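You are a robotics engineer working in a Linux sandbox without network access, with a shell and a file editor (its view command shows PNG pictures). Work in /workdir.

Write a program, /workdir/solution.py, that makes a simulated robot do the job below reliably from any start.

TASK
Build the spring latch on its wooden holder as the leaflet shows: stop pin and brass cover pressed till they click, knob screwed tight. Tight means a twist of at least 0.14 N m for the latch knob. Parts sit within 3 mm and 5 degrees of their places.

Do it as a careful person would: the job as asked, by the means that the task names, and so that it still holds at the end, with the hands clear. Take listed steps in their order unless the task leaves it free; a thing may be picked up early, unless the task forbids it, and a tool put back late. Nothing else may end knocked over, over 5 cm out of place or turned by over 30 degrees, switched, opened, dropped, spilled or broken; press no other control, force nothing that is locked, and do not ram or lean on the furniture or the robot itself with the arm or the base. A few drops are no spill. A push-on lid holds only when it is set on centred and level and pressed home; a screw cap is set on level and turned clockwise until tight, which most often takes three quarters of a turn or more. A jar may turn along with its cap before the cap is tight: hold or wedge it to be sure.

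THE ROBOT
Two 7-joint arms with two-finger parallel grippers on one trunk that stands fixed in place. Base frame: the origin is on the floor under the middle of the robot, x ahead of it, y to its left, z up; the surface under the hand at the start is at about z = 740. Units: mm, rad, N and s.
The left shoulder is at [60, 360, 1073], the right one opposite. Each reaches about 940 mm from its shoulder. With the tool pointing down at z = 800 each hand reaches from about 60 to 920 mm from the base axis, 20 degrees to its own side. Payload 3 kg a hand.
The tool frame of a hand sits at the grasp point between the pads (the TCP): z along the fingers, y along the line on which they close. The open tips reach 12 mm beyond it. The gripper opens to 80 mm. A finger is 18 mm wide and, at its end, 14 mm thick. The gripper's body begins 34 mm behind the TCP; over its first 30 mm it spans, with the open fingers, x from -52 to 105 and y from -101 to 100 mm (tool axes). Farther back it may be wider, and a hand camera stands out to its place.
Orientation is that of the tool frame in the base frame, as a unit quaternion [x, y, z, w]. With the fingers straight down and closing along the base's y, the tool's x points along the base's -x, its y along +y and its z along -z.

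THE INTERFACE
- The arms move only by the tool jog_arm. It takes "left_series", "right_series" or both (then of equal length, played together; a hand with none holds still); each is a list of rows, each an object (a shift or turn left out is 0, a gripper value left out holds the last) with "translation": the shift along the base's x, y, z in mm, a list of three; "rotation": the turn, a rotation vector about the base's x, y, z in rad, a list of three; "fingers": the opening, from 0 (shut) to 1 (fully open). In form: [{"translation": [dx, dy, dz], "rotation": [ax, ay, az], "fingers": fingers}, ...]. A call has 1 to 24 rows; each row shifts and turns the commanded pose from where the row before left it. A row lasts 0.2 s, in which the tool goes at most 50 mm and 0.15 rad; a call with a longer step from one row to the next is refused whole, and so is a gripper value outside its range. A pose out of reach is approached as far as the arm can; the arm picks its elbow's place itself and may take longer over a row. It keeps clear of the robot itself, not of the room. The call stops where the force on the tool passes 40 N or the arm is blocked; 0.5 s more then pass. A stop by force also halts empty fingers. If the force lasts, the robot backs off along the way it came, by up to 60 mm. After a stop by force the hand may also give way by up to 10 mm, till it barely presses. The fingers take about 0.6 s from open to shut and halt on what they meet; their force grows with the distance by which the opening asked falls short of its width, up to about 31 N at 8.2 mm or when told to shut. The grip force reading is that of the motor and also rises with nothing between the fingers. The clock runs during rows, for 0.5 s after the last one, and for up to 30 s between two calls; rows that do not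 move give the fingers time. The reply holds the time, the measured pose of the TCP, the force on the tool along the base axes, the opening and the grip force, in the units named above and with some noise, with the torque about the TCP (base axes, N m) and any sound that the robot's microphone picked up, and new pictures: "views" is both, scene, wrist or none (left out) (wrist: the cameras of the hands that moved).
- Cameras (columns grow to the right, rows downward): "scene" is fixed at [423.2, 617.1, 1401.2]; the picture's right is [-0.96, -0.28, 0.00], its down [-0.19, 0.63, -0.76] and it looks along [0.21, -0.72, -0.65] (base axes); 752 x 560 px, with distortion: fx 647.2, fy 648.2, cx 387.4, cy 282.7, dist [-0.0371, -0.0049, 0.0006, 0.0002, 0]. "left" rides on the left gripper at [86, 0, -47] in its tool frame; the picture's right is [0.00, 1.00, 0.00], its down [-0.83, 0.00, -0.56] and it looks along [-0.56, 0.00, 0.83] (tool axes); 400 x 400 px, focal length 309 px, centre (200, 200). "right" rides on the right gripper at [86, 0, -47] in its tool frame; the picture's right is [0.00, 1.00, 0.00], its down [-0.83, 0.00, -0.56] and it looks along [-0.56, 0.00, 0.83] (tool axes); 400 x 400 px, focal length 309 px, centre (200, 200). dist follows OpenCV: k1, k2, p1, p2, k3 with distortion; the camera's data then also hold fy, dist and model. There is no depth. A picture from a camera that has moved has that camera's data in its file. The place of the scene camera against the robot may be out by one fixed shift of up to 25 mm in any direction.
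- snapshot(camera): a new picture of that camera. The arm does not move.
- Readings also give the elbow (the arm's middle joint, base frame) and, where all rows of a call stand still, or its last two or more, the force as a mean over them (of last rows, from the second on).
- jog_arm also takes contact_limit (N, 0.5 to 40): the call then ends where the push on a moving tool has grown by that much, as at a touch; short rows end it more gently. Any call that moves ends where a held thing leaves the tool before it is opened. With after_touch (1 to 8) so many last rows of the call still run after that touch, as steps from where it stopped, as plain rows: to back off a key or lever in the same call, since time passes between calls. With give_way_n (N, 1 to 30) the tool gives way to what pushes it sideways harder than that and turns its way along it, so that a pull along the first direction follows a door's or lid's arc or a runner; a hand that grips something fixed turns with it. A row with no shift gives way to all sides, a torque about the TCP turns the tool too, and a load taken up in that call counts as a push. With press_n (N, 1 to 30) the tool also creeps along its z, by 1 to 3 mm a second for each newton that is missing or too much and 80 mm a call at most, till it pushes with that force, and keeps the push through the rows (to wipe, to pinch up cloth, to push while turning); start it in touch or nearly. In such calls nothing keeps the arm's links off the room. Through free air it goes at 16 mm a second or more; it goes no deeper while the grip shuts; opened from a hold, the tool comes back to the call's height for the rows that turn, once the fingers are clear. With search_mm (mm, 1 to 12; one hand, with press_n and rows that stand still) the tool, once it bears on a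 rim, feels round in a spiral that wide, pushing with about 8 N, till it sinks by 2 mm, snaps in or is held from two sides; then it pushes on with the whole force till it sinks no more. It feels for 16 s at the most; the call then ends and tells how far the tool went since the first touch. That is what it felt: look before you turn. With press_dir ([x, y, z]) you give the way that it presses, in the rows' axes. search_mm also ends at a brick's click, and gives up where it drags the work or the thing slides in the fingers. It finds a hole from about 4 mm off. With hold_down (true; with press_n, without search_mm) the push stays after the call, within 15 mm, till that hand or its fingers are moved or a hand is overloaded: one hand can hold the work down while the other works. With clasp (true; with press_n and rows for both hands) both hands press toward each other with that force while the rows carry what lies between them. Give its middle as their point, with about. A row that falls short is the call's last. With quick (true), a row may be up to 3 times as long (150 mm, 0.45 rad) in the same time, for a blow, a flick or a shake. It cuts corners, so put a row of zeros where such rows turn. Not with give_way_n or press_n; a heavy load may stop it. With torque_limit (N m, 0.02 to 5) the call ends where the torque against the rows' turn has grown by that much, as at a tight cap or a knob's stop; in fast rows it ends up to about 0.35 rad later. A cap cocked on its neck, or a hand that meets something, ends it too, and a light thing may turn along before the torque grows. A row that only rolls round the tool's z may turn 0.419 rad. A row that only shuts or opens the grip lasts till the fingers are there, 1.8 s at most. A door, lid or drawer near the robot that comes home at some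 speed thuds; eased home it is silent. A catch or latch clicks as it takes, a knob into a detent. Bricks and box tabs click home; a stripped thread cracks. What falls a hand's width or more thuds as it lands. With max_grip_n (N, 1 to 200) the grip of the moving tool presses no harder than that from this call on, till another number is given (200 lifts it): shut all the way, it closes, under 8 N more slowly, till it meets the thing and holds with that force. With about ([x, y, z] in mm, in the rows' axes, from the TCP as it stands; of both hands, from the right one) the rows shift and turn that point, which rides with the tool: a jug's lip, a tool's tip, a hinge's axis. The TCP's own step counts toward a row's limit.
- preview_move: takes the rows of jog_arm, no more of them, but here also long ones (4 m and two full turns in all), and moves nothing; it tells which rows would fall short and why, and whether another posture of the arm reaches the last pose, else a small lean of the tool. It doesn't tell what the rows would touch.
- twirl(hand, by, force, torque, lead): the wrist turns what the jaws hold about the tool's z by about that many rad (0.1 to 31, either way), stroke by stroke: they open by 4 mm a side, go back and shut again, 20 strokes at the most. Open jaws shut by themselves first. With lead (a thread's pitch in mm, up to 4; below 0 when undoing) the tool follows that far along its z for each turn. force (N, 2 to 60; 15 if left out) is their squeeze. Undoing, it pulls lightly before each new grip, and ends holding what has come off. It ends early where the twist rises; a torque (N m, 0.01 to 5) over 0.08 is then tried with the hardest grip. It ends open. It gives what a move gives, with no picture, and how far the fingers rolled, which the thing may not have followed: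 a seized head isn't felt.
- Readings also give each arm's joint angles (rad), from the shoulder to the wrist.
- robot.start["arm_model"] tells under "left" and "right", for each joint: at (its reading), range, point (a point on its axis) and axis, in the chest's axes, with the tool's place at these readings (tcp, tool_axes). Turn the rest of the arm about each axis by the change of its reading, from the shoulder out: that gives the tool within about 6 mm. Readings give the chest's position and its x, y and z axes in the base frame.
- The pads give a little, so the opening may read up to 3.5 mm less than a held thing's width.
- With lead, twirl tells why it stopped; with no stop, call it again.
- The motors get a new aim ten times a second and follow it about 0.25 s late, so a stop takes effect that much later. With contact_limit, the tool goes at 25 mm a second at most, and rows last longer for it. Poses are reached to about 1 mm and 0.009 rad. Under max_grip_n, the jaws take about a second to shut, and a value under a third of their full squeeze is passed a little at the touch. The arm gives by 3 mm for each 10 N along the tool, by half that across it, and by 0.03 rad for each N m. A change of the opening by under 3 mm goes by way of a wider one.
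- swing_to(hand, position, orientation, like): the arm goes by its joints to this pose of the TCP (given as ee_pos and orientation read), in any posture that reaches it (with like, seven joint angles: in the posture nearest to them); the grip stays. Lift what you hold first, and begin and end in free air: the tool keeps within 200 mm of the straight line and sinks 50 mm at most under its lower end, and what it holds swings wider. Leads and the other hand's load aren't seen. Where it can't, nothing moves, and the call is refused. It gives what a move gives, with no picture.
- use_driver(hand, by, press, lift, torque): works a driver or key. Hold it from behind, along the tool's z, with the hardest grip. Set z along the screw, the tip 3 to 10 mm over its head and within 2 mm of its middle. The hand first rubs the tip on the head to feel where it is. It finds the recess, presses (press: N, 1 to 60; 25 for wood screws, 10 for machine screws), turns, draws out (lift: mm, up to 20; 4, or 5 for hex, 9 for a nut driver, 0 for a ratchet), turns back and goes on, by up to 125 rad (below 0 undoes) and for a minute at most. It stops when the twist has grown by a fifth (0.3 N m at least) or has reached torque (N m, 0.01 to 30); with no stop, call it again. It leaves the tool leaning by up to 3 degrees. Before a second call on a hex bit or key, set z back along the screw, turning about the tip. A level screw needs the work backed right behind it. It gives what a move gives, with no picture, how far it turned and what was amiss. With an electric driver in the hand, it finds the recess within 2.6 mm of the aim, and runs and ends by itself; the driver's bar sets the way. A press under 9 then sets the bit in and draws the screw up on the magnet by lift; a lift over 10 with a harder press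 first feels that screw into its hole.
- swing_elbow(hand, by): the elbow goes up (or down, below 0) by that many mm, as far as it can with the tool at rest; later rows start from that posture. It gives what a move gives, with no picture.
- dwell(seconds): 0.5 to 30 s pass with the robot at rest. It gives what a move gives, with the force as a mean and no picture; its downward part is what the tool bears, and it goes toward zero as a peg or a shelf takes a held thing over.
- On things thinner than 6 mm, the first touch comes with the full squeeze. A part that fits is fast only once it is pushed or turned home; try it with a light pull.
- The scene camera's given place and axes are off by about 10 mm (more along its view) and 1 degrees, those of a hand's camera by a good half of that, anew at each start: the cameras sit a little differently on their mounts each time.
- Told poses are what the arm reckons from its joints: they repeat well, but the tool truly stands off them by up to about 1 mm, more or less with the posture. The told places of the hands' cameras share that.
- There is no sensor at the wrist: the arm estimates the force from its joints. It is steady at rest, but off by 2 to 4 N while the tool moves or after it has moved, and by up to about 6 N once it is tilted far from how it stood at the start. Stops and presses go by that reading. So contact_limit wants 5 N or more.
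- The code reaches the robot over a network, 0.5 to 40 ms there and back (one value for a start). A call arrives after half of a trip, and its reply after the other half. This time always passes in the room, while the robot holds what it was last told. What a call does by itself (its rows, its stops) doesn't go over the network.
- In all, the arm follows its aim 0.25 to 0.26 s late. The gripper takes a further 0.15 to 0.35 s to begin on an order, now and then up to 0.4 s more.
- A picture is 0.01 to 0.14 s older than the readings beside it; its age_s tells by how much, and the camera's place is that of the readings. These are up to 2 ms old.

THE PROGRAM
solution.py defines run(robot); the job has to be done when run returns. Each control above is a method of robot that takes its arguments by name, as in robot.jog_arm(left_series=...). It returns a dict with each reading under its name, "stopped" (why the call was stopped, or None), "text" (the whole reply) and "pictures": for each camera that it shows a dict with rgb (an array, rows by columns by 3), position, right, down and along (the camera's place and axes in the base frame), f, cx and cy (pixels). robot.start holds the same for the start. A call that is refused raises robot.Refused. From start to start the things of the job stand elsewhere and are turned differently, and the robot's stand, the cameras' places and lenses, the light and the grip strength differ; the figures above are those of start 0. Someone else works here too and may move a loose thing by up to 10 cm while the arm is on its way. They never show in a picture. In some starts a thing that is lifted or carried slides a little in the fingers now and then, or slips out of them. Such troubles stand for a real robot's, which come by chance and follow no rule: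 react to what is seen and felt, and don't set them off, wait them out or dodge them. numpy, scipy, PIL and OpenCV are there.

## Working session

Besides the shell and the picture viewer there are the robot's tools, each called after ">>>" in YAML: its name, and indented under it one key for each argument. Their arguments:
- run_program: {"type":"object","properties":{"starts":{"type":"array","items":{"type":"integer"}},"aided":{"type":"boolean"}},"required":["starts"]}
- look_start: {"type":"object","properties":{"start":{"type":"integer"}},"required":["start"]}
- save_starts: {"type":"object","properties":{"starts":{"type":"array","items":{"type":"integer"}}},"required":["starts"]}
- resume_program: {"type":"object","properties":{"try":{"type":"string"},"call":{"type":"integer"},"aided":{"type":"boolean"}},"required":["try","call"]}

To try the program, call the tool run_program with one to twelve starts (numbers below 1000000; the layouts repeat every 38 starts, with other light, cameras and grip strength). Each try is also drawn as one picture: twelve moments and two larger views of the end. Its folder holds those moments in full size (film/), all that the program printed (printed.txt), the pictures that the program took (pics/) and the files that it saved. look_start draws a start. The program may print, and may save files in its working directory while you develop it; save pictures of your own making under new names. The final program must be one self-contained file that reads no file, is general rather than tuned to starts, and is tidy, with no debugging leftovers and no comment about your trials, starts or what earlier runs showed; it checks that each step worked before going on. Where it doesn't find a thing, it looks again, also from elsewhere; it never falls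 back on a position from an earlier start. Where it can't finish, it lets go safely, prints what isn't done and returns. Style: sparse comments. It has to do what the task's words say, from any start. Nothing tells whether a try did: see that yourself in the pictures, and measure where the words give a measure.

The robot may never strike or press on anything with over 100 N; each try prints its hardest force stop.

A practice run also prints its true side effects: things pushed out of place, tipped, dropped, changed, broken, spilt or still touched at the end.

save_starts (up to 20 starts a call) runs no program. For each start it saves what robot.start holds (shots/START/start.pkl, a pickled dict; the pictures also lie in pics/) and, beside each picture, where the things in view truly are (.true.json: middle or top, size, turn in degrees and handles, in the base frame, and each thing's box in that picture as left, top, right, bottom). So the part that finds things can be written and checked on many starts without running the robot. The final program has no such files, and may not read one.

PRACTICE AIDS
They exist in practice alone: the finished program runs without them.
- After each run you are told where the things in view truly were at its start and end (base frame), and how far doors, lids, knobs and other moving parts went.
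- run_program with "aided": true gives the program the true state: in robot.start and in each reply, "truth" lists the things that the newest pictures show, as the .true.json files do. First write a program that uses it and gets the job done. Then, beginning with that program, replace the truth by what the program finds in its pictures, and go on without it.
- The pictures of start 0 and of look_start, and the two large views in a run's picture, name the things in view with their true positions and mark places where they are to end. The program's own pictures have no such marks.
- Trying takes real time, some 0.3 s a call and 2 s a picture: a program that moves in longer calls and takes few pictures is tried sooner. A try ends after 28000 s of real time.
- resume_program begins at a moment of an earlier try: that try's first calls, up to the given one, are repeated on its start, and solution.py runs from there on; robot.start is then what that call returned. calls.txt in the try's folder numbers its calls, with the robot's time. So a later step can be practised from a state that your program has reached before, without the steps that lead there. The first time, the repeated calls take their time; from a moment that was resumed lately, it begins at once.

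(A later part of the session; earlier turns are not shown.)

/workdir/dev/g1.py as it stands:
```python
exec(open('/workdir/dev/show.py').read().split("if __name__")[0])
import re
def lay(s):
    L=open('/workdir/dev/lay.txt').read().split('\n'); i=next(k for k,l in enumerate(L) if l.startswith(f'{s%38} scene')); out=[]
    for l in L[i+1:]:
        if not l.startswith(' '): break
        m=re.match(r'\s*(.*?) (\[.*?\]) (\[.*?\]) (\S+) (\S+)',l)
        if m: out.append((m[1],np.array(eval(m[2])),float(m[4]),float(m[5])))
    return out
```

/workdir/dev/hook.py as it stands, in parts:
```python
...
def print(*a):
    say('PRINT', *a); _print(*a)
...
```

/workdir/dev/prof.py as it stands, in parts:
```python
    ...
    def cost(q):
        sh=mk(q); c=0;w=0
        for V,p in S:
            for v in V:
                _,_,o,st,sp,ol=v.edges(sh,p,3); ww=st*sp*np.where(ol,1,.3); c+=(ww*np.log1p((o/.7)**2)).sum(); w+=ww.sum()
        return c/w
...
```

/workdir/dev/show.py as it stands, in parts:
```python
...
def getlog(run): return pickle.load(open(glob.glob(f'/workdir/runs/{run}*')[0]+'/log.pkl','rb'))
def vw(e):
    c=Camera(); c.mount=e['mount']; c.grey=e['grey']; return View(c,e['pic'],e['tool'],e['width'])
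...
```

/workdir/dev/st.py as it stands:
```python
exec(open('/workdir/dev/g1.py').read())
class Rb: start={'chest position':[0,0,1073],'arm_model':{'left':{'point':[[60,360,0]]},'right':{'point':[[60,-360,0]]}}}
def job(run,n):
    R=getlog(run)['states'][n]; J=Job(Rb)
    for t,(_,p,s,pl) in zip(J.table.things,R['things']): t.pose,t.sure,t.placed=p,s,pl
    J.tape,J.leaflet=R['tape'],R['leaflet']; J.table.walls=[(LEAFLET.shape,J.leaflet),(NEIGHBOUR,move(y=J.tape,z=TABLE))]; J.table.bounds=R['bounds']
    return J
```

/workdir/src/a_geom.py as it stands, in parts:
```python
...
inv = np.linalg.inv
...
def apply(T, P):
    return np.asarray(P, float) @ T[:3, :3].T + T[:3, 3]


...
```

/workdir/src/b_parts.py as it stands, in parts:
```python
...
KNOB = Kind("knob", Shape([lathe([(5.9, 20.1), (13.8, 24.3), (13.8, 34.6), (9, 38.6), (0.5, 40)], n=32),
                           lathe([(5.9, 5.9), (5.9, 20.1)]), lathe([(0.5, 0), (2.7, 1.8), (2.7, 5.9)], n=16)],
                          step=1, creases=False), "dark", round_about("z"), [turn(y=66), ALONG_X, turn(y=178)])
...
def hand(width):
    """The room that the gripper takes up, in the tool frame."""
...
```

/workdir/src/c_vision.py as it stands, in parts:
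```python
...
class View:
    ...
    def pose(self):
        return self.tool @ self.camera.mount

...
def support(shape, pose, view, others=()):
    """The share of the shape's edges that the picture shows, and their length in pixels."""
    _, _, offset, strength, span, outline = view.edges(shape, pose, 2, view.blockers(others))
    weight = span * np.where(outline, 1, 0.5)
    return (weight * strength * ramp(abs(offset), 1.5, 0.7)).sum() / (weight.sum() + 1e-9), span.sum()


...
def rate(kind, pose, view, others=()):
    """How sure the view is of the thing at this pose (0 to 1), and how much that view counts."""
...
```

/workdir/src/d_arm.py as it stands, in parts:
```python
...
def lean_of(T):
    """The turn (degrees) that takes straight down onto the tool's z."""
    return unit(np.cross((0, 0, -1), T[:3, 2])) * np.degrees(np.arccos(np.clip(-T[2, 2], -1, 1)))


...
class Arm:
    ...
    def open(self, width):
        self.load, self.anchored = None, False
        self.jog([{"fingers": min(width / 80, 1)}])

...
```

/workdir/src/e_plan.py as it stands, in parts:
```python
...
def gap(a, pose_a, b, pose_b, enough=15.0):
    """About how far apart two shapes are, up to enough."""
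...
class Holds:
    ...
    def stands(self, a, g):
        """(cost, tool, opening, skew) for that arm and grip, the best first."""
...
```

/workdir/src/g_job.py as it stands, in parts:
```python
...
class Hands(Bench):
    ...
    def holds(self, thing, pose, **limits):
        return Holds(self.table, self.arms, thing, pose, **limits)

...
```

>>> run_program:
  starts: [4,5,18,25,9,10]

```text
start 4: the program ran to its end; ended at 717 s after 481 calls; force stops 0; side effects: none; picture: runs/037_start4/film.png
truly, at the start (base frame, mm): latch plate middle [791.0, 327.0, 749.0], turned -76.0 degrees; nylon guide middle [647.0, 351.0, 753.0], turned 170.0 degrees; nylon guide middle [670.0, 210.0, 753.0], turned 82.0 degrees; coil spring middle [857.0, -1.0, 751.0], turned -91.0 degrees; latch bar middle [810.0, 225.0, 746.0], turned -3.0 degrees; brass cover middle [724.0, -92.0, 754.0], turned -120.0 degrees; latch knob middle [533.0, 23.0, 760.0], turned -116.0 degrees; stop pin middle [589.0, 42.0, 750.0], turned -42.0 degrees; knob board middle [620.0, -115.0, 749.0], turned -90.0 degrees; nylon wheel middle [598.0, 450.0, 749.0], turned -90.0 degrees; rubber buffer middle [690.0, 449.0, 769.0], turned -90.0 degrees; rubber buffer middle [690.0, 501.0, 769.0], turned -90.0 degrees; axle washer middle [740.0, 449.0, 770.0], turned -90.0 degrees; nylon wheel middle [590.0, 545.0, 749.0], turned -90.0 degrees; axle washer middle [740.0, 501.0, 770.0], turned -90.0 degrees; brass bush middle [790.0, 449.0, 773.0], turned -90.0 degrees
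truly, at the end (base frame, mm): latch plate middle [755.0, 81.0, 769.0], turned -90.0 degrees; nylon guide middle [755.0, 39.0, 776.0], turned 90.0 degrees; nylon guide middle [755.0, 123.0, 776.0], turned 90.0 degrees; coil spring middle [755.0, 89.0, 776.0], turned 89.0 degrees; latch bar middle [857.0, 1.0, 746.0], turned 102.0 degrees; brass cover middle [703.0, -62.0, 754.0], turned -80.0 degrees; stop pin middle [589.0, 42.0, 750.0], turned -42.0 degrees; nylon wheel middle [598.0, 450.0, 749.0], turned -90.0 degrees; nylon wheel middle [590.0, 545.0, 749.0], turned -90.0 degrees; rubber buffer middle [690.0, 449.0, 769.0], turned -90.0 degrees; rubber buffer middle [690.0, 501.0, 769.0], turned -90.0 degrees; axle washer middle [740.0, 449.0, 770.0], turned -90.0 degrees; knob board middle [620.0, -115.0, 749.0], turned -90.0 degrees; axle washer middle [740.0, 501.0, 770.0], turned -90.0 degrees; axle board middle [765.0, 475.0, 756.0], turned -90.0 degrees; brass bush middle [790.0, 449.0, 773.0], turned -90.0 degrees
Stopped: the bar slipped out of the fingers. Not done: bar, stop pin, cover, knob.

start 5: the program ran to its end; ended at 404 s after 242 calls; force stops 0; side effects: none; picture: runs/037_start5/film.png
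truly, at the start (base frame, mm): latch plate middle [722.0, 49.0, 749.0], turned -94.0 degrees; nylon guide middle [420.0, 22.0, 753.0], turned -137.0 degrees; nylon guide middle [424.0, -110.0, 753.0], turned 6.0 degrees; coil spring middle [451.0, 77.0, 751.0], turned 3.0 degrees; latch bar middle [670.0, -246.0, 746.0], turned -119.0 degrees; brass cover middle [541.0, -76.0, 754.0], turned -98.0 degrees; latch knob middle [582.0, -318.0, 760.0], turned 118.0 degrees; stop pin middle [665.0, -385.0, 750.0], turned -151.0 degrees; knob board middle [520.0, -315.0, 749.0], turned -90.0 degrees; rubber buffer middle [590.0, 249.0, 769.0], turned -90.0 degrees; nylon wheel middle [498.0, 250.0, 749.0], turned -90.0 degrees; axle washer middle [640.0, 249.0, 770.0], turned -90.0 degrees; rubber buffer middle [590.0, 301.0, 769.0], turned -90.0 degrees; brass bush middle [690.0, 249.0, 773.0], turned -90.0 degrees; axle washer middle [640.0, 301.0, 770.0], turned -90.0 degrees; axle board middle [665.0, 275.0, 756.0], turned -90.0 degrees
truly, at the end (base frame, mm): latch plate middle [656.0, -119.0, 769.0], turned -90.0 degrees; nylon guide middle [656.0, -77.0, 776.0], turned -90.0 degrees; nylon guide middle [656.0, -161.0, 776.0], turned 90.0 degrees; coil spring middle [656.0, -110.0, 776.0], turned -91.0 degrees; latch bar middle [656.0, -126.0, 776.0], turned -90.0 degrees; brass cover middle [541.0, -76.0, 754.0], turned -98.0 degrees; latch knob middle [582.0, -318.0, 760.0], turned 118.0 degrees; stop pin middle [619.0, -206.0, 747.0], turned -157.0 degrees; nylon wheel middle [490.0, 345.0, 749.0], turned -90.0 degrees; knob board middle [520.0, -315.0, 749.0], turned -90.0 degrees; nylon wheel middle [498.0, 250.0, 749.0], turned -90.0 degrees; rubber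 buffer middle [590.0, 301.0, 769.0], turned -90.0 degrees; rubber buffer middle [590.0, 249.0, 769.0], turned -90.0 degrees; axle washer middle [640.0, 301.0, 770.0], turned -90.0 degrees; axle washer middle [640.0, 249.0, 770.0], turned -90.0 degrees; brass bush middle [690.0, 301.0, 773.0], turned -90.0 degrees
Stopped: the stop pin couldn't be taken. Not done: stop pin, cover, knob.

start 18: the program ran to its end; ended at 182 s after 63 calls; force stops 0; side effects: none; picture: runs/037_start18/film.png
truly, at the start (base frame, mm): latch plate middle [688.0, 130.0, 749.0], turned 151.0 degrees; nylon guide middle [559.0, 114.0, 753.0], turned -134.0 degrees; nylon guide middle [768.0, -34.0, 753.0], turned -45.0 degrees; coil spring middle [653.0, 26.0, 751.0], turned 25.0 degrees; latch bar middle [499.0, -63.0, 746.0], turned 121.0 degrees; brass cover middle [753.0, -202.0, 754.0], turned 18.0 degrees; latch knob middle [542.0, -170.0, 760.0], turned 105.0 degrees; stop pin middle [542.0, -73.0, 747.0], turned 66.0 degrees; rubber buffer middle [590.0, 299.0, 769.0], turned -90.0 degrees; axle washer middle [640.0, 299.0, 770.0], turned -90.0 degrees; rubber buffer middle [590.0, 351.0, 769.0], turned -90.0 degrees; brass bush middle [690.0, 299.0, 773.0], turned -90.0 degrees; nylon wheel middle [498.0, 300.0, 749.0], turned -90.0 degrees; axle washer middle [640.0, 351.0, 770.0], turned -90.0 degrees; knob board middle [520.0, -265.0, 749.0], turned -90.0 degrees; brass bush middle [690.0, 351.0, 773.0], turned -90.0 degrees
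truly, at the end (base frame, mm): latch plate middle [665.0, -4.0, 773.0], turned -123.0 degrees; nylon guide middle [559.0, 114.0, 753.0], turned -134.0 degrees; nylon guide middle [768.0, -34.0, 753.0], turned -45.0 degrees; coil spring middle [652.0, 28.0, 751.0], turned 25.0 degrees; latch bar middle [499.0, -63.0, 746.0], turned 121.0 degrees; brass cover middle [753.0, -202.0, 754.0], turned 18.0 degrees; latch knob middle [542.0, -170.0, 760.0], turned 105.0 degrees; stop pin middle [542.0, -73.0, 747.0], turned 66.0 degrees; nylon wheel middle [490.0, 395.0, 749.0], turned -90.0 degrees; nylon wheel middle [498.0, 300.0, 749.0], turned -90.0 degrees; rubber buffer middle [590.0, 351.0, 769.0], turned -90.0 degrees; knob board middle [520.0, -265.0, 749.0], turned -90.0 degrees; rubber buffer middle [590.0, 299.0, 769.0], turned -90.0 degrees; axle washer middle [640.0, 351.0, 770.0], turned -90.0 degrees; axle washer middle [640.0, 299.0, 770.0], turned -90.0 degrees; brass bush middle [690.0, 351.0, 773.0], turned -90.0 degrees
Stopped: the plate wasn't found. Not done: plate, left guide, right guide, spring, bar, stop pin, cover, knob.

start 25: the program ran to its end; ended at 658 s after 431 calls; force stops 1, the hardest at 40 N; side effects: sb knob on the floor; picture: runs/037_start25/film.png
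truly, at the start (base frame, mm): latch plate middle [755.0, 140.0, 749.0], turned -44.0 degrees; nylon guide middle [659.0, -21.0, 753.0], turned 18.0 degrees; nylon guide middle [795.0, 18.0, 753.0], turned 76.0 degrees; coil spring middle [649.0, -268.0, 751.0], turned -46.0 degrees; latch bar middle [544.0, 23.0, 746.0], turned 125.0 degrees; brass cover middle [816.0, -312.0, 754.0], turned 11.0 degrees; latch knob middle [546.0, -127.0, 751.0], turned 153.0 degrees; stop pin middle [676.0, -380.0, 750.0], turned 67.0 degrees; nylon wheel middle [548.0, 250.0, 749.0], turned -90.0 degrees; knob board middle [570.0, -315.0, 749.0], turned -90.0 degrees; rubber buffer middle [640.0, 249.0, 769.0], turned -90.0 degrees; rubber buffer middle [640.0, 301.0, 769.0], turned -90.0 degrees; nylon wheel middle [540.0, 345.0, 749.0], turned -90.0 degrees; axle washer middle [690.0, 249.0, 770.0], turned -90.0 degrees; axle washer middle [690.0, 301.0, 770.0], turned -90.0 degrees; brass bush middle [740.0, 249.0, 773.0], turned -90.0 degrees
truly, at the end (base frame, mm): latch plate middle [705.0, -119.0, 769.0], turned -90.0 degrees; nylon guide middle [705.0, -162.0, 776.0], turned 90.0 degrees; coil spring middle [706.0, -111.0, 776.0], turned 90.0 degrees; latch bar middle [705.0, -123.0, 776.0], turned -90.0 degrees; brass cover middle [705.0, -119.0, 777.0], turned -90.0 degrees; latch knob middle [380.0, -305.0, 14.0], turned 141.0 degrees; stop pin middle [705.0, -55.0, 785.0], turned 71.0 degrees; nylon wheel middle [540.0, 345.0, 749.0], turned -90.0 degrees; knob board middle [570.0, -315.0, 749.0], turned -90.0 degrees; nylon wheel middle [548.0, 250.0, 749.0], turned -90.0 degrees; rubber buffer middle [640.0, 301.0, 769.0], turned -90.0 degrees; rubber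 buffer middle [640.0, 249.0, 769.0], turned -90.0 degrees; axle washer middle [690.0, 301.0, 770.0], turned -90.0 degrees; axle washer middle [690.0, 249.0, 770.0], turned -90.0 degrees; brass bush middle [740.0, 301.0, 773.0], turned -90.0 degrees; axle board middle [715.0, 275.0, 756.0], turned -90.0 degrees
Stopped: the knob wasn't found. Not done: knob.

start 9: the program ran to its end; ended at 692 s after 360 calls; force stops 0; side effects: none; picture: runs/037_start9/film.png
truly, at the start (base frame, mm): latch plate middle [838.0, 3.0, 749.0], turned -72.0 degrees; nylon guide middle [572.0, 39.0, 753.0], turned -21.0 degrees; nylon guide middle [716.0, -250.0, 753.0], turned 164.0 degrees; coil spring middle [694.0, -39.0, 751.0], turned 91.0 degrees; latch bar middle [598.0, -84.0, 746.0], turned 70.0 degrees; brass cover middle [631.0, -215.0, 754.0], turned -13.0 degrees; latch knob middle [706.0, 26.0, 760.0], turned -120.0 degrees; stop pin middle [844.0, -199.0, 750.0], turned -143.0 degrees; knob board middle [620.0, -315.0, 749.0], turned -90.0 degrees; rubber buffer middle [690.0, 249.0, 769.0], turned -90.0 degrees; axle washer middle [740.0, 249.0, 770.0], turned -90.0 degrees; nylon wheel middle [598.0, 250.0, 749.0], turned -90.0 degrees; rubber buffer middle [690.0, 301.0, 769.0], turned -90.0 degrees; brass bush middle [790.0, 249.0, 773.0], turned -90.0 degrees; axle washer middle [740.0, 301.0, 770.0], turned -90.0 degrees; axle board middle [765.0, 275.0, 756.0], turned -90.0 degrees
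truly, at the end (base frame, mm): latch plate middle [755.0, -120.0, 769.0], turned -91.0 degrees; nylon guide middle [756.0, -78.0, 776.0], turned 89.0 degrees; nylon guide middle [754.0, -162.0, 776.0], turned -91.0 degrees; latch bar middle [754.0, -124.0, 775.0], turned -91.0 degrees; brass cover middle [755.0, -120.0, 777.0], turned -91.0 degrees; latch knob middle [754.0, -141.0, 796.0], turned 86.0 degrees; stop pin middle [756.0, -56.0, 785.0], turned -151.0 degrees; nylon wheel middle [590.0, 345.0, 749.0], turned -90.0 degrees; knob board middle [620.0, -315.0, 749.0], turned -90.0 degrees; nylon wheel middle [598.0, 250.0, 749.0], turned -90.0 degrees; rubber buffer middle [690.0, 301.0, 769.0], turned -90.0 degrees; rubber buffer middle [690.0, 249.0, 769.0], turned -90.0 degrees; axle washer middle [740.0, 301.0, 770.0], turned -90.0 degrees; axle washer middle [740.0, 249.0, 770.0], turned -90.0 degrees; axle board middle [765.0, 275.0, 756.0], turned -90.0 degrees; brass bush middle [790.0, 301.0, 773.0], turned -90.0 degrees

start 10: the program ran to its end; ended at 333 s after 178 calls; force stops 0; side effects: none; picture: runs/037_start10/film.png
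truly, at the start (base frame, mm): latch plate middle [763.0, 77.0, 749.0], turned 110.0 degrees; nylon guide middle [717.0, -37.0, 753.0], turned -36.0 degrees; nylon guide middle [595.0, 72.0, 753.0], turned 125.0 degrees; coil spring middle [647.0, -25.0, 751.0], turned 26.0 degrees; latch bar middle [551.0, -80.0, 746.0], turned 78.0 degrees; brass cover middle [776.0, -243.0, 754.0], turned 76.0 degrees; latch knob middle [669.0, -233.0, 760.0], turned -74.0 degrees; stop pin middle [895.0, -213.0, 750.0], turned -148.0 degrees; rubber buffer middle [690.0, 249.0, 769.0], turned -90.0 degrees; nylon wheel middle [598.0, 250.0, 749.0], turned -90.0 degrees; rubber buffer middle [690.0, 301.0, 769.0], turned -90.0 degrees; axle washer middle [740.0, 249.0, 770.0], turned -90.0 degrees; knob board middle [620.0, -315.0, 749.0], turned -90.0 degrees; axle washer middle [740.0, 301.0, 770.0], turned -90.0 degrees; nylon wheel middle [590.0, 345.0, 749.0], turned -90.0 degrees; brass bush middle [790.0, 249.0, 773.0], turned -90.0 degrees
truly, at the end (base frame, mm): latch plate middle [755.0, -120.0, 769.0], turned -90.0 degrees; nylon guide middle [755.0, -77.0, 776.0], turned 90.0 degrees; nylon guide middle [755.0, -161.0, 776.0], turned 90.0 degrees; coil spring middle [755.0, -110.0, 776.0], turned 90.0 degrees; latch bar middle [551.0, -80.0, 746.0], turned 78.0 degrees; brass cover middle [776.0, -243.0, 754.0], turned 76.0 degrees; latch knob middle [669.0, -233.0, 760.0], turned -74.0 degrees; stop pin middle [895.0, -213.0, 750.0], turned -148.0 degrees; nylon wheel middle [590.0, 345.0, 749.0], turned -90.0 degrees; knob board middle [620.0, -315.0, 749.0], turned -90.0 degrees; nylon wheel middle [598.0, 250.0, 749.0], turned -90.0 degrees; rubber buffer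 middle [690.0, 301.0, 769.0], turned -90.0 degrees; rubber buffer middle [690.0, 249.0, 769.0], turned -90.0 degrees; axle washer middle [740.0, 301.0, 770.0], turned -90.0 degrees; axle washer middle [740.0, 249.0, 770.0], turned -90.0 degrees; axle board middle [765.0, 275.0, 756.0], turned -90.0 degrees
Stopped: the spring wasn't found. Not done: spring, bar, stop pin, cover, knob.
```

```bash
cd /workdir; cat > dev/lg.sh <<'EOF'
#!/bin/bash
# lg.sh RUNDIR STEP [n] [jog]
F='holder moved|load moved \[[-0. ]*\]'; [ -z "$4" ] && F="$F|#[0-9]+ (jog|twirl)"
awk "/== step $2/,0" /workdir/runs/$1/log.txt | grep -vE "$F" | sed -E "s/  */ /g; s/array|np.float64|jog_a|[()',]//g; s/\[ /[/g; s/skew \[0. 0. 0.\]//; s/the force on the tool changed/STOP/; s/-0\. /0. /g" | cut -c1-175 | head -${3:-30}
EOF
chmod +x dev/lg.sh; dev/lg.sh 037_start4 5 60; echo; dev/lg.sh 037_start10 4 20
```

```text
== step 5 at call 237 clock 380.3
 plan bar [809.4 225.2 746. ] tilt 0 None
 stock bar:[810 225 746]
 inspect bar True [810.2 225.2 745.9] tilt 0 v56
 plan bar [810.2 225.2 745.9] tilt 0 None
 stock cover:[722 -96 754]
 inspect cover True [722.2 -96.5 753.9] tilt 0 v58
 plan bar [810.2 225.2 745.9] tilt 0 None
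 plan cover [722.2 -96.5 753.9] tilt 0 1.7 right lean [0. 0.] [0. 0.] yaw 60 180 open 49.5  at [0. 0. 20.] to [599.6 134.9 760. ]
 take cover True moved [-1.8 -0.5 0.1 0. ] rates [0.64 0.6]
 SETBACK #264 the cover slipped out of the fingers
== step 5 at call 266 clock 425.5
 plan bar [810.2 225.2 745.9] tilt 0 None
 stock cover:[728 -105 754]
 stock cover:[728 -105 754]
 inspect cover True [728.1 -104.7 754. ] tilt 0 v64
 plan bar [810.2 225.2 745.9] tilt 0 None
 plan cover [728.1 -104.7 754. ] tilt 0 1.8 right lean [0. 0.] [0. 0.] yaw 73 180 open 49.5  at [0. 0. 20.] to [599.6 134.9 760. ]
 take cover True moved [-0.4 -0.7 0.1 -0.6] rates [0.82 0.7]
 SETBACK #289 the cover slipped out of the fingers
== step 5 at call 291 clock 460.1
 plan bar [810.2 225.2 745.9] tilt 0 9.8 left lean [-1.6 -32. ] [-31.9 -0.1] yaw 177 90 open 23.8  at [59. 0. 10.] to [754.9 16.  785. ]
 SETBACK #307 the bar slipped out of the fingers
== step 5 at call 309 clock 485.6
 stock cover:None bar:[810 227 746]
 stock cover:None bar:[810 227 746]
 inspect bar True [809.7 226.8 746. ] tilt 0 v73
 plan bar [809.7 226.8 746. ] tilt 0 9.8 left lean [-0.4 -32. ] [-31.9 -0.1] yaw 179 90 open 23.8  at [59. 0. 10.] to [754.9 16.  785. ]
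 SETBACK #331 the bar slipped out of the fingers
== step 5 at call 333 clock 520.0
 stock cover:None bar:[812 227 746]
 stock cover:None bar:[810 227 746]
 inspect bar True [810. 227. 746.] tilt 0 v79
 plan bar [810. 227. 746.] tilt 0 9.8 left lean [-1.3 -32. ] [-31.9 -0.1] yaw 178 90 open 23.8  at [59. 0. 10.] to [754.9 16.  785. ]
 take bar True moved [-0.6 -0.8 0. 0.1] rates [0.9 0.96]
 v83 load moved [-0.8 0. -0.5 0. -0.1 0. ] rate 0.67
 v84 load moved [4.9 0.1 -0.8 0. -13. 0.1] rate 0.81
 hover leave [192.3 -0.8 41.5]
 v85 load moved [-5.3 0. 7.9 0. -0.7 0. ] rate 0.67
 hover leave [190.4 -0.8 55.7]
 hover leave [190.4 -0.8 60.7]
 v89 load moved [0.6 0. 0.8 0. 0. 0. ] rate 0.71
 hover leave [189.4 -0.8 45.8]
 v91 load moved [0.5 0. 1.3 0. -0.5 0. ] rate 0.70
 hover leave [188. 3.3 53.4]
 v93 load moved [0. -0.1 0. 0. 0. -0.1] rate 0.71
 hover leave [188. -4.9 53.3]
 SETBACK #428 the bar doesnt slide in
 v95 load moved [-0.9 0.1 2.1 0. 10.2 0.1] rate 0.66
== step 5 at call 436 clock 655.9
 plan bar [809.4 226.2 745.9] tilt 0 9.8 left lean [-1.3 -32. ] [-31.9 -0.1] yaw 178 90 open 23.8  at [59. 0. 10.] to [754.9 16.  785. ]
 SETBACK #451 the bar slipped out of the fingers
== step 5 at call 453 clock 671.9
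 stock cover:None bar:[814 228 746]
 stock cover:None bar:[815 228 746]
 inspect bar True [815.2 228. 746. ] tilt 0 v101
 plan bar [815.2 228. 746. ] tilt 0 9.8 left lean [-1.4 -32. ] [-31.9 -0.1] yaw 178 90 open 23.8  at [59. 0. 10.] to [754.9 16.  785. ]
 take bar True moved [0.2 -0.7 0. 0. ] rates [0.88 0.89]
 SETBACK #476 the bar slipped out of the fingers
PRINT Stopped: the bar slipped out of the fingers. Not done: bar stop pin cover knob.

== step 4 at call 114 clock 224.5
 plan spring [646.9 -26.1 751. ] tilt 0 3.3 right lean [0. 0.] [0.1 -0.1] yaw 26 90 open 33.6  at [0.  0.  8.5] to [755.1 -108.6 782.9]
 take spring True moved [0.3 0.7 0. 0.4] rates [0.9 0.76]
 hover leave [-3.6 -0.1 42. ]
 SETBACK #142 the right arm was stopped on its way
== step 4 at call 144 clock 261.8
 plan spring [755.2 -109.7 775.7] tilt 0 4.9 right lean [0.1 0. ] [0.1 -0.1] yaw 90 90 open 27.6  at [0.  0.  8.5] to [754.8 -109.1 783.4]
 take spring False moved [-0.1 0.3 0. 0.5] rates [0.53 0.39]
 stock spring:[757 -109 773]
 stock spring:None
 inspect spring False [756.9 -109.4 773.2] tilt 0 v47
 stock spring:None
 stock spring:None
 stock spring:None
PRINT Stopped: the spring wasnt found. Not done: spring bar stop pin cover knob.
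== end call 178 clock 332.8 cpu 48
```

```bash
cd /workdir; dev/lg.sh 037_start4 4 26; dev/lg.sh 037_start4 5 40 j | grep -E "#|SETB"; sed -n '258,266p;284,290p;303,308p' runs/037_start4/calls.txt | cut -c1-220
```

```text
== step 4 at call 96 clock 174.4
 plan spring [856.6 -2.3 751. ] tilt 0 None
 stock spring:[857 -2 751]
 inspect spring True [857. -2.4 751. ] tilt 0 v33
 plan spring [857. -2.4 751. ] tilt 0 None
 shift spring False [857. -2.4 751. ]
 plan spring [857. -2.4 751. ] tilt 0 18.5 left lean [-9.2 -32.6] [-9.2 -32.6] yaw 161 161 open 57.5 skew [-8. 1. 15.] at [0.  -6.  6.4] to [856.7 -2.4 759.7]
 NOTE tug spring True [-18.3 -16.1 0. ]
 stock spring:[838 -19 751]
 stock spring:[839 -20 751]
 inspect spring True [839.4 -19.9 751. ] tilt 0 v38
 plan spring [839.4 -19.9 751. ] tilt 0 None
 plan spring [839.4 -19.9 751. ] tilt 0 9.2 right lean [-2.6 -24.9] [5. 0.] yaw 174 90 open 57.5  at [0.  -0.9 6. ] to [599.6 120.  754.6]
 take spring True moved [-0.8 1. -0.3 3. ] rates [0.63 0.48]
 shift spring True [599.6 124.9 751. ]
 plan spring [599.6 124.9 751. ] tilt 45 3.2 left lean [0. -0.] [0.1 0. ] yaw 0 -90 open 33.6  at [0.  0.  8.5] to [754.9 89.5 783.2]
 take spring True moved [1.1 -1.6 0. 0.2] rates [0.85 0.7]
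 v46 load moved [-0.1 -0.2 1.3 0. 3.9 -0.1] rate 0.76
 hover leave [-1.7 -0.2 43.2]
 SETBACK #197 the spring didnt go in
== step 4 at call 204 clock 344.2
 plan spring [600.7 123.2 751. ] tilt 0 3.2 left lean [0. 0.] [0.1 0. ] yaw 0 -90 open 33.6  at [0.  0.  8.5] to [754.8 89.8 783.4]
 take spring True moved [0.2 1. 0. -0.1] rates [0.89 0.66]
 v52 load moved [0.2 0. -0.6 0. 0.2 -0.6] rate 0.68
 hover leave [-1.9 -0.6 41.8]
 VERIFY v54 spring [-1.2 -0.5 1. 1. 1.3 0.1] sup 0.83 284
 #256  r {contac: 7} [174.8 -32.3 18.9] F [-1.1 -0.1 2. ] w 49.8 
 #257  r {max_gr: 60} [174. -32.7 19. ] F [0.1 -0.3 1.5] w 37.4 
 #262  r {} [154.5 -43.7 76.7] F [0.2 -0.3 0.5] w 0.0 the held thing left the tool;
 SETBACK #264 the cover slipped out of the fingers
 #281  r {contac: 7} [184.7 -28. 18.8] F [0.3 -0.5 2.7] w 49.9 
 #282  r {max_gr: 60} [184.7 -28.1 18.9] F [1.4 -0.1 1.7] w 37.4 
 #287  r {} [73.7 -86.1 77.6] F [0.6 -0.8 0.8] w 0.0 the held thing left the tool;
 SETBACK #289 the cover slipped out of the fingers
 #300  l {contac: 7} [-140.7 113.3 15.9] F [-1.2 -0.4 0. ] w 23.7 
 #301  l {max_gr: 60} [-140.9 113.4 15.9] F [-1. -0.4 0.1] w 11.8 
 #306  l {} [-140.8 112.7 74.5] F [-0.9 0. -0.4] w 0.0 the held thing left the tool;
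 SETBACK #307 the bar slipped out of the fingers
 #324  l {contac: 7} [-144.3 112.7 15. ] F [-0.8 0.7 -0.2] w 23.8 
 #325  l {max_gr: 60} [-144.4 112.8 15. ] F [-0.2 -0.1 0.6] w 11.8 
 #330  l {} [-144.1 112. 73.2] F [0.1 0.1 -0.3] w 0.0 the held thing left the tool;
258 418.3 s jog_arm
259 419.0 s jog_arm
260 420.1 s jog_arm
261 421.0 s jog_arm
262 422.3 s jog_arm
263 423.0 s jog_arm
264 424.1 s jog_arm
265 424.8 s jog_arm
266 425.5 s jog_arm
284 452.5 s jog_arm
285 453.6 s jog_arm
286 454.5 s jog_arm
287 456.9 s jog_arm
288 457.6 s jog_arm
289 458.7 s jog_arm
290 459.4 s jog_arm
303 479.9 s jog_arm
304 481.0 s jog_arm
305 482.1 s jog_arm
306 483.0 s jog_arm
307 484.1 s jog_arm
308 484.9 s jog_arm
```

View /workdir/runs/037_start4/film.png

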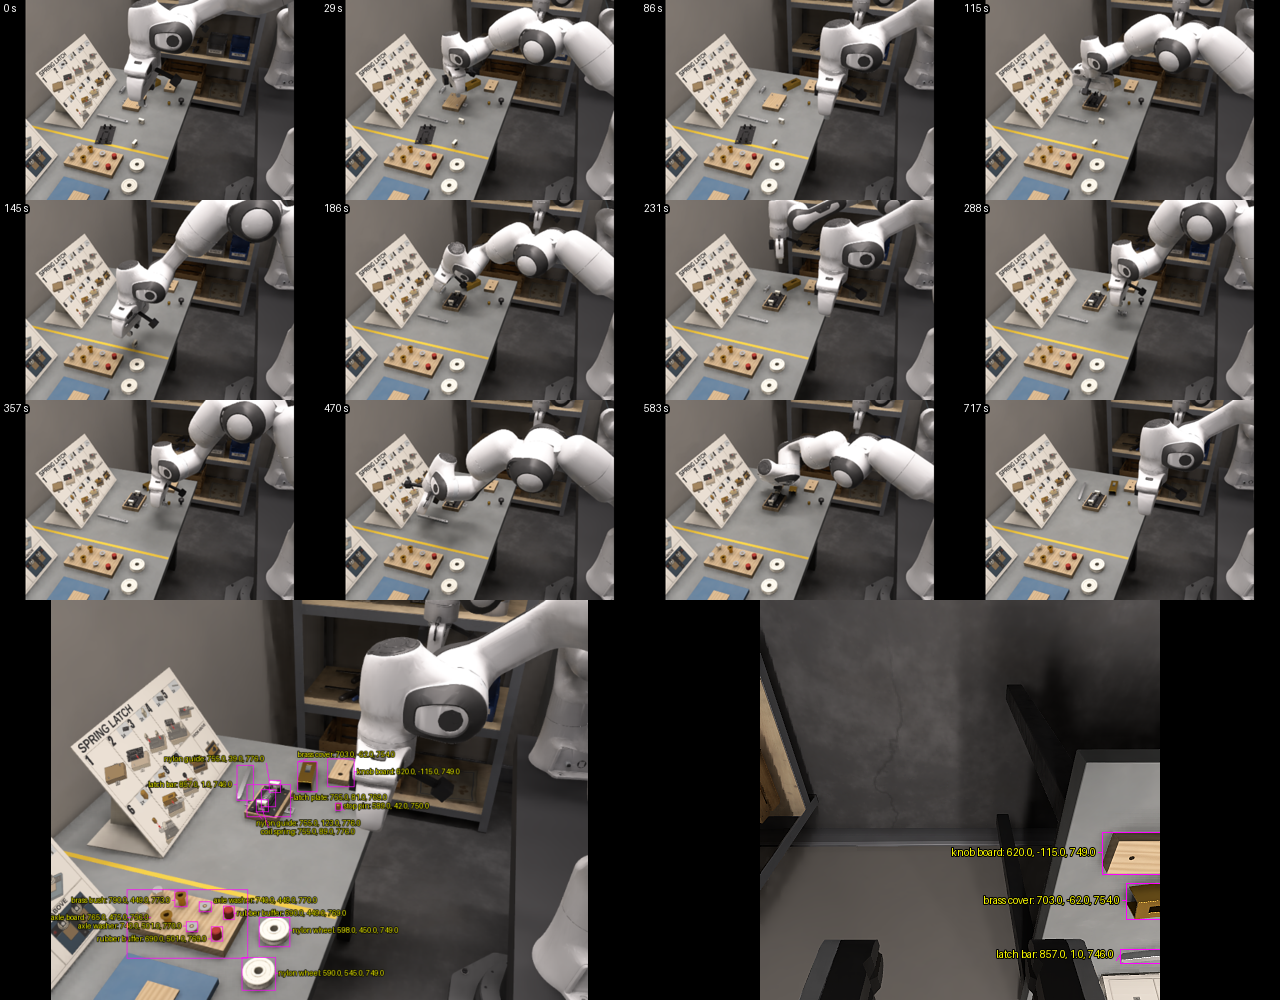

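```bash
cd /workdir; dev/lg.sh 037_start10 4 16 j | tail -12; echo; dev/lg.sh 037_start4 4 70 j | awk '/hover leave/,/SETB|VERIFY/'; for s in 5 25 9; do echo; dev/lg.sh 037_start$s 4 50 j | awk '/hover leave/,/SETB|VERIFY/' | head -8; done
```

```text
 take spring True moved [0.3 0.7 0. 0.4] rates [0.9 0.76]
 hover leave [-3.6 -0.1 42. ]
 #132  r {contac: 6} [-3.6 0.7 45.9] F [0.3 0.7 0.2] w 21.1 STOP
 #134  r {contac: 6} [-12. 0. 48.5] F [1.1 -1. 0.1] w 21.1 STOP
 #140  r {contac: 6} [-10.5 0.2 42.8] F [0.4 -0.4 3.6] w 21.1 
 #142  r {} [-10.6 0.1 53.9] F [0.6 -1. 0.6] w 27.2 the held thing left the tool;
 SETBACK #142 the right arm was stopped on its way
== step 4 at call 144 clock 261.8
 plan spring [755.2 -109.7 775.7] tilt 0 4.9 right lean [0.1 0. ] [0.1 -0.1] yaw 90 90 open 27.6  at [0.  0.  8.5] to [754.8 -109.1 783.4]
 take spring False moved [-0.1 0.3 0. 0.5] rates [0.53 0.39]
 stock spring:[757 -109 773]
 stock spring:None

 hover leave [-1.7 -0.2 43.2]
 #176  l {contac: 6} [-0.6 -0.4 46.5] F [0. -0.5 2.2] w 21.0 STOP
 #178  l {contac: 6} [-9.7 -1. 49.4] F [0.7 -1.2 0.9] w 21.0 STOP
 #184  l {contac: 6} [-8.2 0.5 45.3] F [-1. -1.2 5.7] w 21.0 
 #189  l {contac: 6} [-9.4 0.3 45.2] F [0.5 0.4 2.5] w 21.0 STOP
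 #196  l {contac: 6} [-8.3 0.5 45.2] F [0.3 -0.6 1.3] w 21.0 STOP
 SETBACK #197 the spring didnt go in
 hover leave [-1.9 -0.6 41.8]
 #226  l {contac: 6} [-1.6 -0.3 46.3] F [0.5 -0.9 1.9] w 21.3 STOP
 #228  l {contac: 6} [-9.5 -1. 49.3] F [1.8 0.5 0.9] w 21.3 STOP
 #234  l {contac: 6} [-7.5 -1. 43.1] F [-0.9 -0.4 3.2] w 21.3 STOP
 VERIFY v54 spring [-1.2 -0.5 1. 1. 1.3 0.1] sup 0.83 284

 hover leave [-1. -0.4 42.2]
 #139  l {contac: 6} [-1. -1. 46.5] F [1.3 0.4 0.3] w 21.4 STOP
 #141  l {contac: 6} [-9.7 -1.6 49.5] F [1.6 -0.9 -0.2] w 21.4 STOP
 #144  l {contac: 6} [-8.3 0. 43.5] F [0.9 -0.1 2.9] w 21.4 
 VERIFY v43 spring [0.3 0.3 0.2 -0.1 1.1 -0.6] sup 0.91 275
 hover leave [195.3 -0.7 44.1]
 #166  r {contac: 15} [173.1 -0.7 43.5] F [0.9 1.7 0. ] w 11.8 
 #167  r {contac: 15} [165.7 0.2 43.5] F [-0.1 2.2 -0.8] w 11.8 

 hover leave [-3.6 0. 41.3]
 #144  r {contac: 6} [-3.5 -0.1 46.4] F [0.2 -0.8 0.3] w 21.1 STOP
 #146  r {contac: 6} [-12.6 0.3 49. ] F [1.8 -0.2 -2.6] w 21.1 STOP
 #150  r {contac: 6} [-11.6 0.1 42.9] F [0.1 0. 0.6] w 21.1 
 #152  r {} [-11.8 0.5 53.3] F [0.6 0.4 -1. ] w 26.4 the held thing left the tool;
 SETBACK #152 the right arm was stopped on its way
 hover leave [-1.3 0. 43.3]
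 #181  r {contac: 6} [-1.8 0.7 48. ] F [-0.7 0.2 0.2] w 20.9 STOP

 hover leave [-1.6 -0.3 42.9]
 #151  r {contac: 6} [-1.4 0.5 46.7] F [1. -0.9 -1.4] w 21.2 STOP
 #153  r {contac: 6} [-9.5 0.4 50. ] F [2.7 0.2 -3.1] w 21.2 STOP
 #159  r {contac: 6} [-7.7 -0.2 43.8] F [1.5 -1.5 3.2] w 21.2 
 VERIFY v46 spring [-1.6 0.1 1.5 1.2 0.6 0.7] sup 0.84 401
 hover leave [193. 0.3 44.8]
 #181  r {contac: 15} [171.8 1. 45.2] F [1.4 -0.7 -4.1] w 11.8 
 #182  r {contac: 15} [163.1 -0.3 43.6] F [0.5 -1. -3.3] w 11.8 
```

```bash
cd /workdir; dev/lg.sh 037_start25 8 40 j; echo; dev/lg.sh 037_start5 6 20; echo; dev/lg.sh 037_start18 1 20 j
```

```text
== step 8 at call 329 clock 487.6
 inspect knob True [546.4 -126.9 751.1] tilt 66 v77
 plan knob [546.4 -126.9 751.1] tilt 66 None
 plan knob [546.4 -126.9 751.1] tilt 66 5.9 right lean [0.3 21.3] [11.8 -43.4] yaw -1 15 open 39.6  at [-2.8 0.  32.1] to [567.3 -341.8 784.2]
 take knob False moved [0.1 0.2 0.3 -0.1] rates [0.59 0.39]
 shift knob True [546.7 -126.8 751.1]
 stock knob:[546 -127 751]
 inspect knob True [546.3 -126.8 751. ] tilt 67 v82
 plan knob [546.3 -126.8 751. ] tilt 67 None
 plan knob [546.3 -126.8 751. ] tilt 67 5.9 right lean [0.2 21.9] [11.8 -43.4] yaw 0 15 open 39.6  at [-2.8 0.  32.1] to [567.3 -341.8 784.2]
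 take knob False moved [0.1 -0.1 0.2 0.5] rates [0.56 0.44]
 shift knob True [546.6 -126.5 751. ]
 stock knob:[546 -127 751]
 inspect knob True [546.4 -126.5 751.2] tilt 66 v87
 plan knob [546.4 -126.5 751.2] tilt 66 None
 plan knob [546.4 -126.5 751.2] tilt 66 5.8 right lean [0.5 20.8] [11.8 -43.4] yaw -1 15 open 39.6  at [-2.8 0.  32.1] to [567.3 -341.8 784.2]
 #368  r {contac: 7} [7.1 -148.9 17.6] F [1.4 0.5 -1.8] w 40.1 
 #369  r {max_gr: 60} [7.2 -148.9 17.3] F [0.8 0.5 -1.9] w 26.9 
 take knob True moved [0. -0.7 -0.1 0.8] rates [0.55 0.48]
 v91 load moved [-0.5 -0.1 3.6 0. -4.5 0. ] rate 0.92
 hover leave [221.8 -139.4 46.6]
 #384  r {contac: 7} [222.2 -139.5 46.9] F [-1.4 -0.2 0.5] w 26.9 STOP
 lowered 0.3 off [0.4 -0.1 0.3]
 shift knob True [570.3 -340.8 772.1]
 plan knob [570.3 -340.8 772.1] tilt 0 1.7 right lean [0. -0.] [0.2 -0.1] yaw 15 120 open 39.6  at [0.  0.  33.3] to [704.6 -141.8 808.2]
 #394  r {contac: 7} [221.2 -135.8 45.8] F [1. 0.8 -0.6] w 39.8 
 #395  r {max_gr: 60} [221.2 -135.8 45.7] F [0.9 0.7 -0.6] w 26.9 
 #400  r {} [220.9 -136.1 98. ] F [-1.1 1.4 -2.1] w 0.0 the held thing left the tool;
 #401  r {} [220.9 -136.1 98. ] F [-1.1 1.2 -2. ] w 33.1 {heard: thud} 
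 SETBACK #401 the knob slipped out of the fingers
== step 8 at call 403 clock 588.6
 stock knob:[670 -165 773]
 inspect knob False [670.5 -164.6 772.9] tilt 66 v98
 stock knob:None
 stock knob:None
 stock knob:None
PRINT Stopped: the knob wasnt found. Not done: knob.
== end call 431 clock 658.2 cpu 67

== step 6 at call 173 clock 280.9
 plan stop pin [665.9 -385.3 750. ] tilt 0 None
 inspect stop pin True [665.4 -384.8 750. ] tilt 0 v51
 plan stop pin [665.4 -384.8 750. ] tilt 0 None
 plan stop pin [665.4 -384.8 750. ] tilt 0 1.1 right lean [0. -0.] [0. -0.] yaw 23 60 open 25.5  at [0. 0. 13.] to [567.4 37.8 753. ]
 take stop pin True moved [1.4 0. 0. -3.3] rates [0.97 0.93]
 SETBACK #198 the stop pin slipped out of the fingers
== step 6 at call 200 clock 316.8
 stock stop pin:[620 -205 747]
 inspect stop pin True [618.6 -205.8 746.9] tilt 90 v57
 plan stop pin [618.6 -205.8 746.9] tilt 90 None
 plan stop pin [618.6 -205.8 746.9] tilt 90 None
 plan stop pin [618.6 -205.8 746.9] tilt 90 None
 plan stop pin [618.6 -205.8 746.9] tilt 90 None
 shift stop pin False [618.6 -205.8 746.9]
 plan stop pin [618.6 -205.8 746.9] tilt 90 None
 NOTE tug stop pin False [0. 0. 0.]
 SETBACK #207 the stop pin couldnt be taken
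== step 6 at call 209 clock 333.1
 inspect stop pin True [618.8 -205.7 746.9] tilt 90 v59

== step 1 at call 20 clock 54.4
 plan plate [688.9 130. 749.4] tilt 0 3.2 left lean [0. 0.] [0.1 0.1] yaw 151 -90 open 40.3  at [-2.  0.  17.3] to [655.4 -68.1 776.9]
 #29  l {contac: 7} [-199.4 34.9 15.2] F [2.3 -0.4 0.1] w 40.0 
 #30  l {max_gr: 60} [-199.4 34.9 15.2] F [2.4 -1.5 -1.1] w 28.2 
 take plate True moved [0.9 0.2 0.1 0.1] rates [0.94 0.9]
 #35  l {} [-51. 7.7 72.1] F [2.1 0.1 -0.4] w 0.0 the held thing left the tool;
 SETBACK #37 the plate slipped out of the fingers
== step 1 at call 39 clock 113.2
 doubt spring v17
 stock plate:None spring:[648 32 751]
 stock plate:None
 stock plate:None
 stock plate:None
PRINT Stopped: the plate wasnt found. Not done: plate left guide right guide spring bar stop pin cover knob.
== end call 63 clock 181.7 cpu 56
```

```bash
cd /workdir; cat > /tmp/d.py <<'EOF'
exec(open('/workdir/dev/st.py').read())
J=job('037_start5',26); pin=J.kit[7]; print(pin.centre,pin.pose[:3,2],apply(inv(J.holder.pose),pin.centre))
h=J.holds(pin,pin.pose); print(h.possible,np.isfinite(h.cost.min(2)).sum())
for a,g in np.argwhere(np.isfinite(h.cost.min(2)))[:6]:
    k=h.cost[a,g].argmin(); T=h.tools[g,k]
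    print(a,lean_of(T).round(),T[:3,3],[(t.kind.name,round(gap(hand(19.5),T,t.shape,t.pose),1)) for t in J.table.things if t is not pin and gap(hand(19.5),T,t.shape,t.pose)<5],h.stands(a,g) and h.stands(a,g)[0][0])
L=getlog('037_start25')['log']
for i in (78,79,83,84,88,89):
    v=vw(L[i]); p=L[i]['things'][5][1]; print(i,L[i]['tag'],rate(KNOB,p,v),support(KNOB.shape,p,v))
EOF
python /tmp/d.py; python dev/show.py 037_start4 "[66,70,71,72]" 4 1.1; cp dev/v.png dev/v1.png; python dev/show.py 037_start18 "[17,18,19,20,21,22,23,24]" 4 1.1 plain;  python -c "
import cv2,numpy as np
a=cv2.imread('/workdir/dev/v1.png');b=cv2.imread('/workdir/dev/v.png');cv2.imwrite('/workdir/dev/v.png',np.vstack([a,b]))"
```

```text
[ 618.56 -205.81  746.9 ] [-0.4   0.92  0.  ] [ 86.04 -37.01   5.77]
False 34
0 [-0. -0. -0.] [ 617.36 -203.06  754.4 ] [('wooden holder', np.float64(4.3)), ('bar', np.float64(-4.2)), ('guide', np.float64(0.9))] []
0 [-0. -0. -0.] [ 615.56 -198.94  754.4 ] [('wooden holder', np.float64(1.4)), ('plate', np.float64(3.4)), ('bar', np.float64(-2.7)), ('guide', np.float64(0.9))] []
0 [0. 0. 0.] [ 617.36 -203.06  754.4 ] [('wooden holder', np.float64(4.3)), ('bar', np.float64(-4.2)), ('guide', np.float64(0.9))] []
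0 [0. 0. 0.] [ 615.56 -198.94  754.4 ] [('wooden holder', np.float64(1.4)), ('plate', np.float64(3.4)), ('bar', np.float64(-2.7)), ('guide', np.float64(0.9))] []
0 [-22. -10.  -0.] [ 617.78 -204.03  755.58] [('wooden holder', np.float64(0.1)), ('plate', np.float64(-0.3)), ('cover', np.float64(-6.7)), ('bar', np.float64(-5.5)), ('guide', np.float64(-8.9)), ('spring', np.float64(-1.8))] []
0 [-11.  -5.  -0.] [ 618.49 -205.67  755.17] [('wooden holder', np.float64(4.9)), ('plate', np.float64(4.3)), ('bar', np.float64(-2.9)), ('guide', np.float64(-4.9))] []
78 reach (np.float64(0.5929480020733806), np.float64(261.1841508489182)) (np.float64(0.8430183761754895), np.float64(261.1841508489182))
79 reach (np.float64(0.3948977237184901), np.float64(344.66400865866785)) (np.float64(0.6946661779513078), np.float64(344.66400865866785))
83 reach (np.float64(0.5590911886477091), np.float64(261.13719641749975)) (np.float64(0.8396812387076256), np.float64(261.13719641749975))
84 reach (np.float64(0.44392634433627154), np.float64(346.37471141575907)) (np.float64(0.7587758517934884), np.float64(346.37471141575907))
88 reach (np.float64(0.5541608079648401), np.float64(260.1679083919529)) (np.float64(0.7987385130102086), np.float64(260.1679083919529))
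89 reach (np.float64(0.47815891945318273), np.float64(346.5926394216689)) (np.float64(0.7477678585838455), np.float64(346.5926394216689))
```

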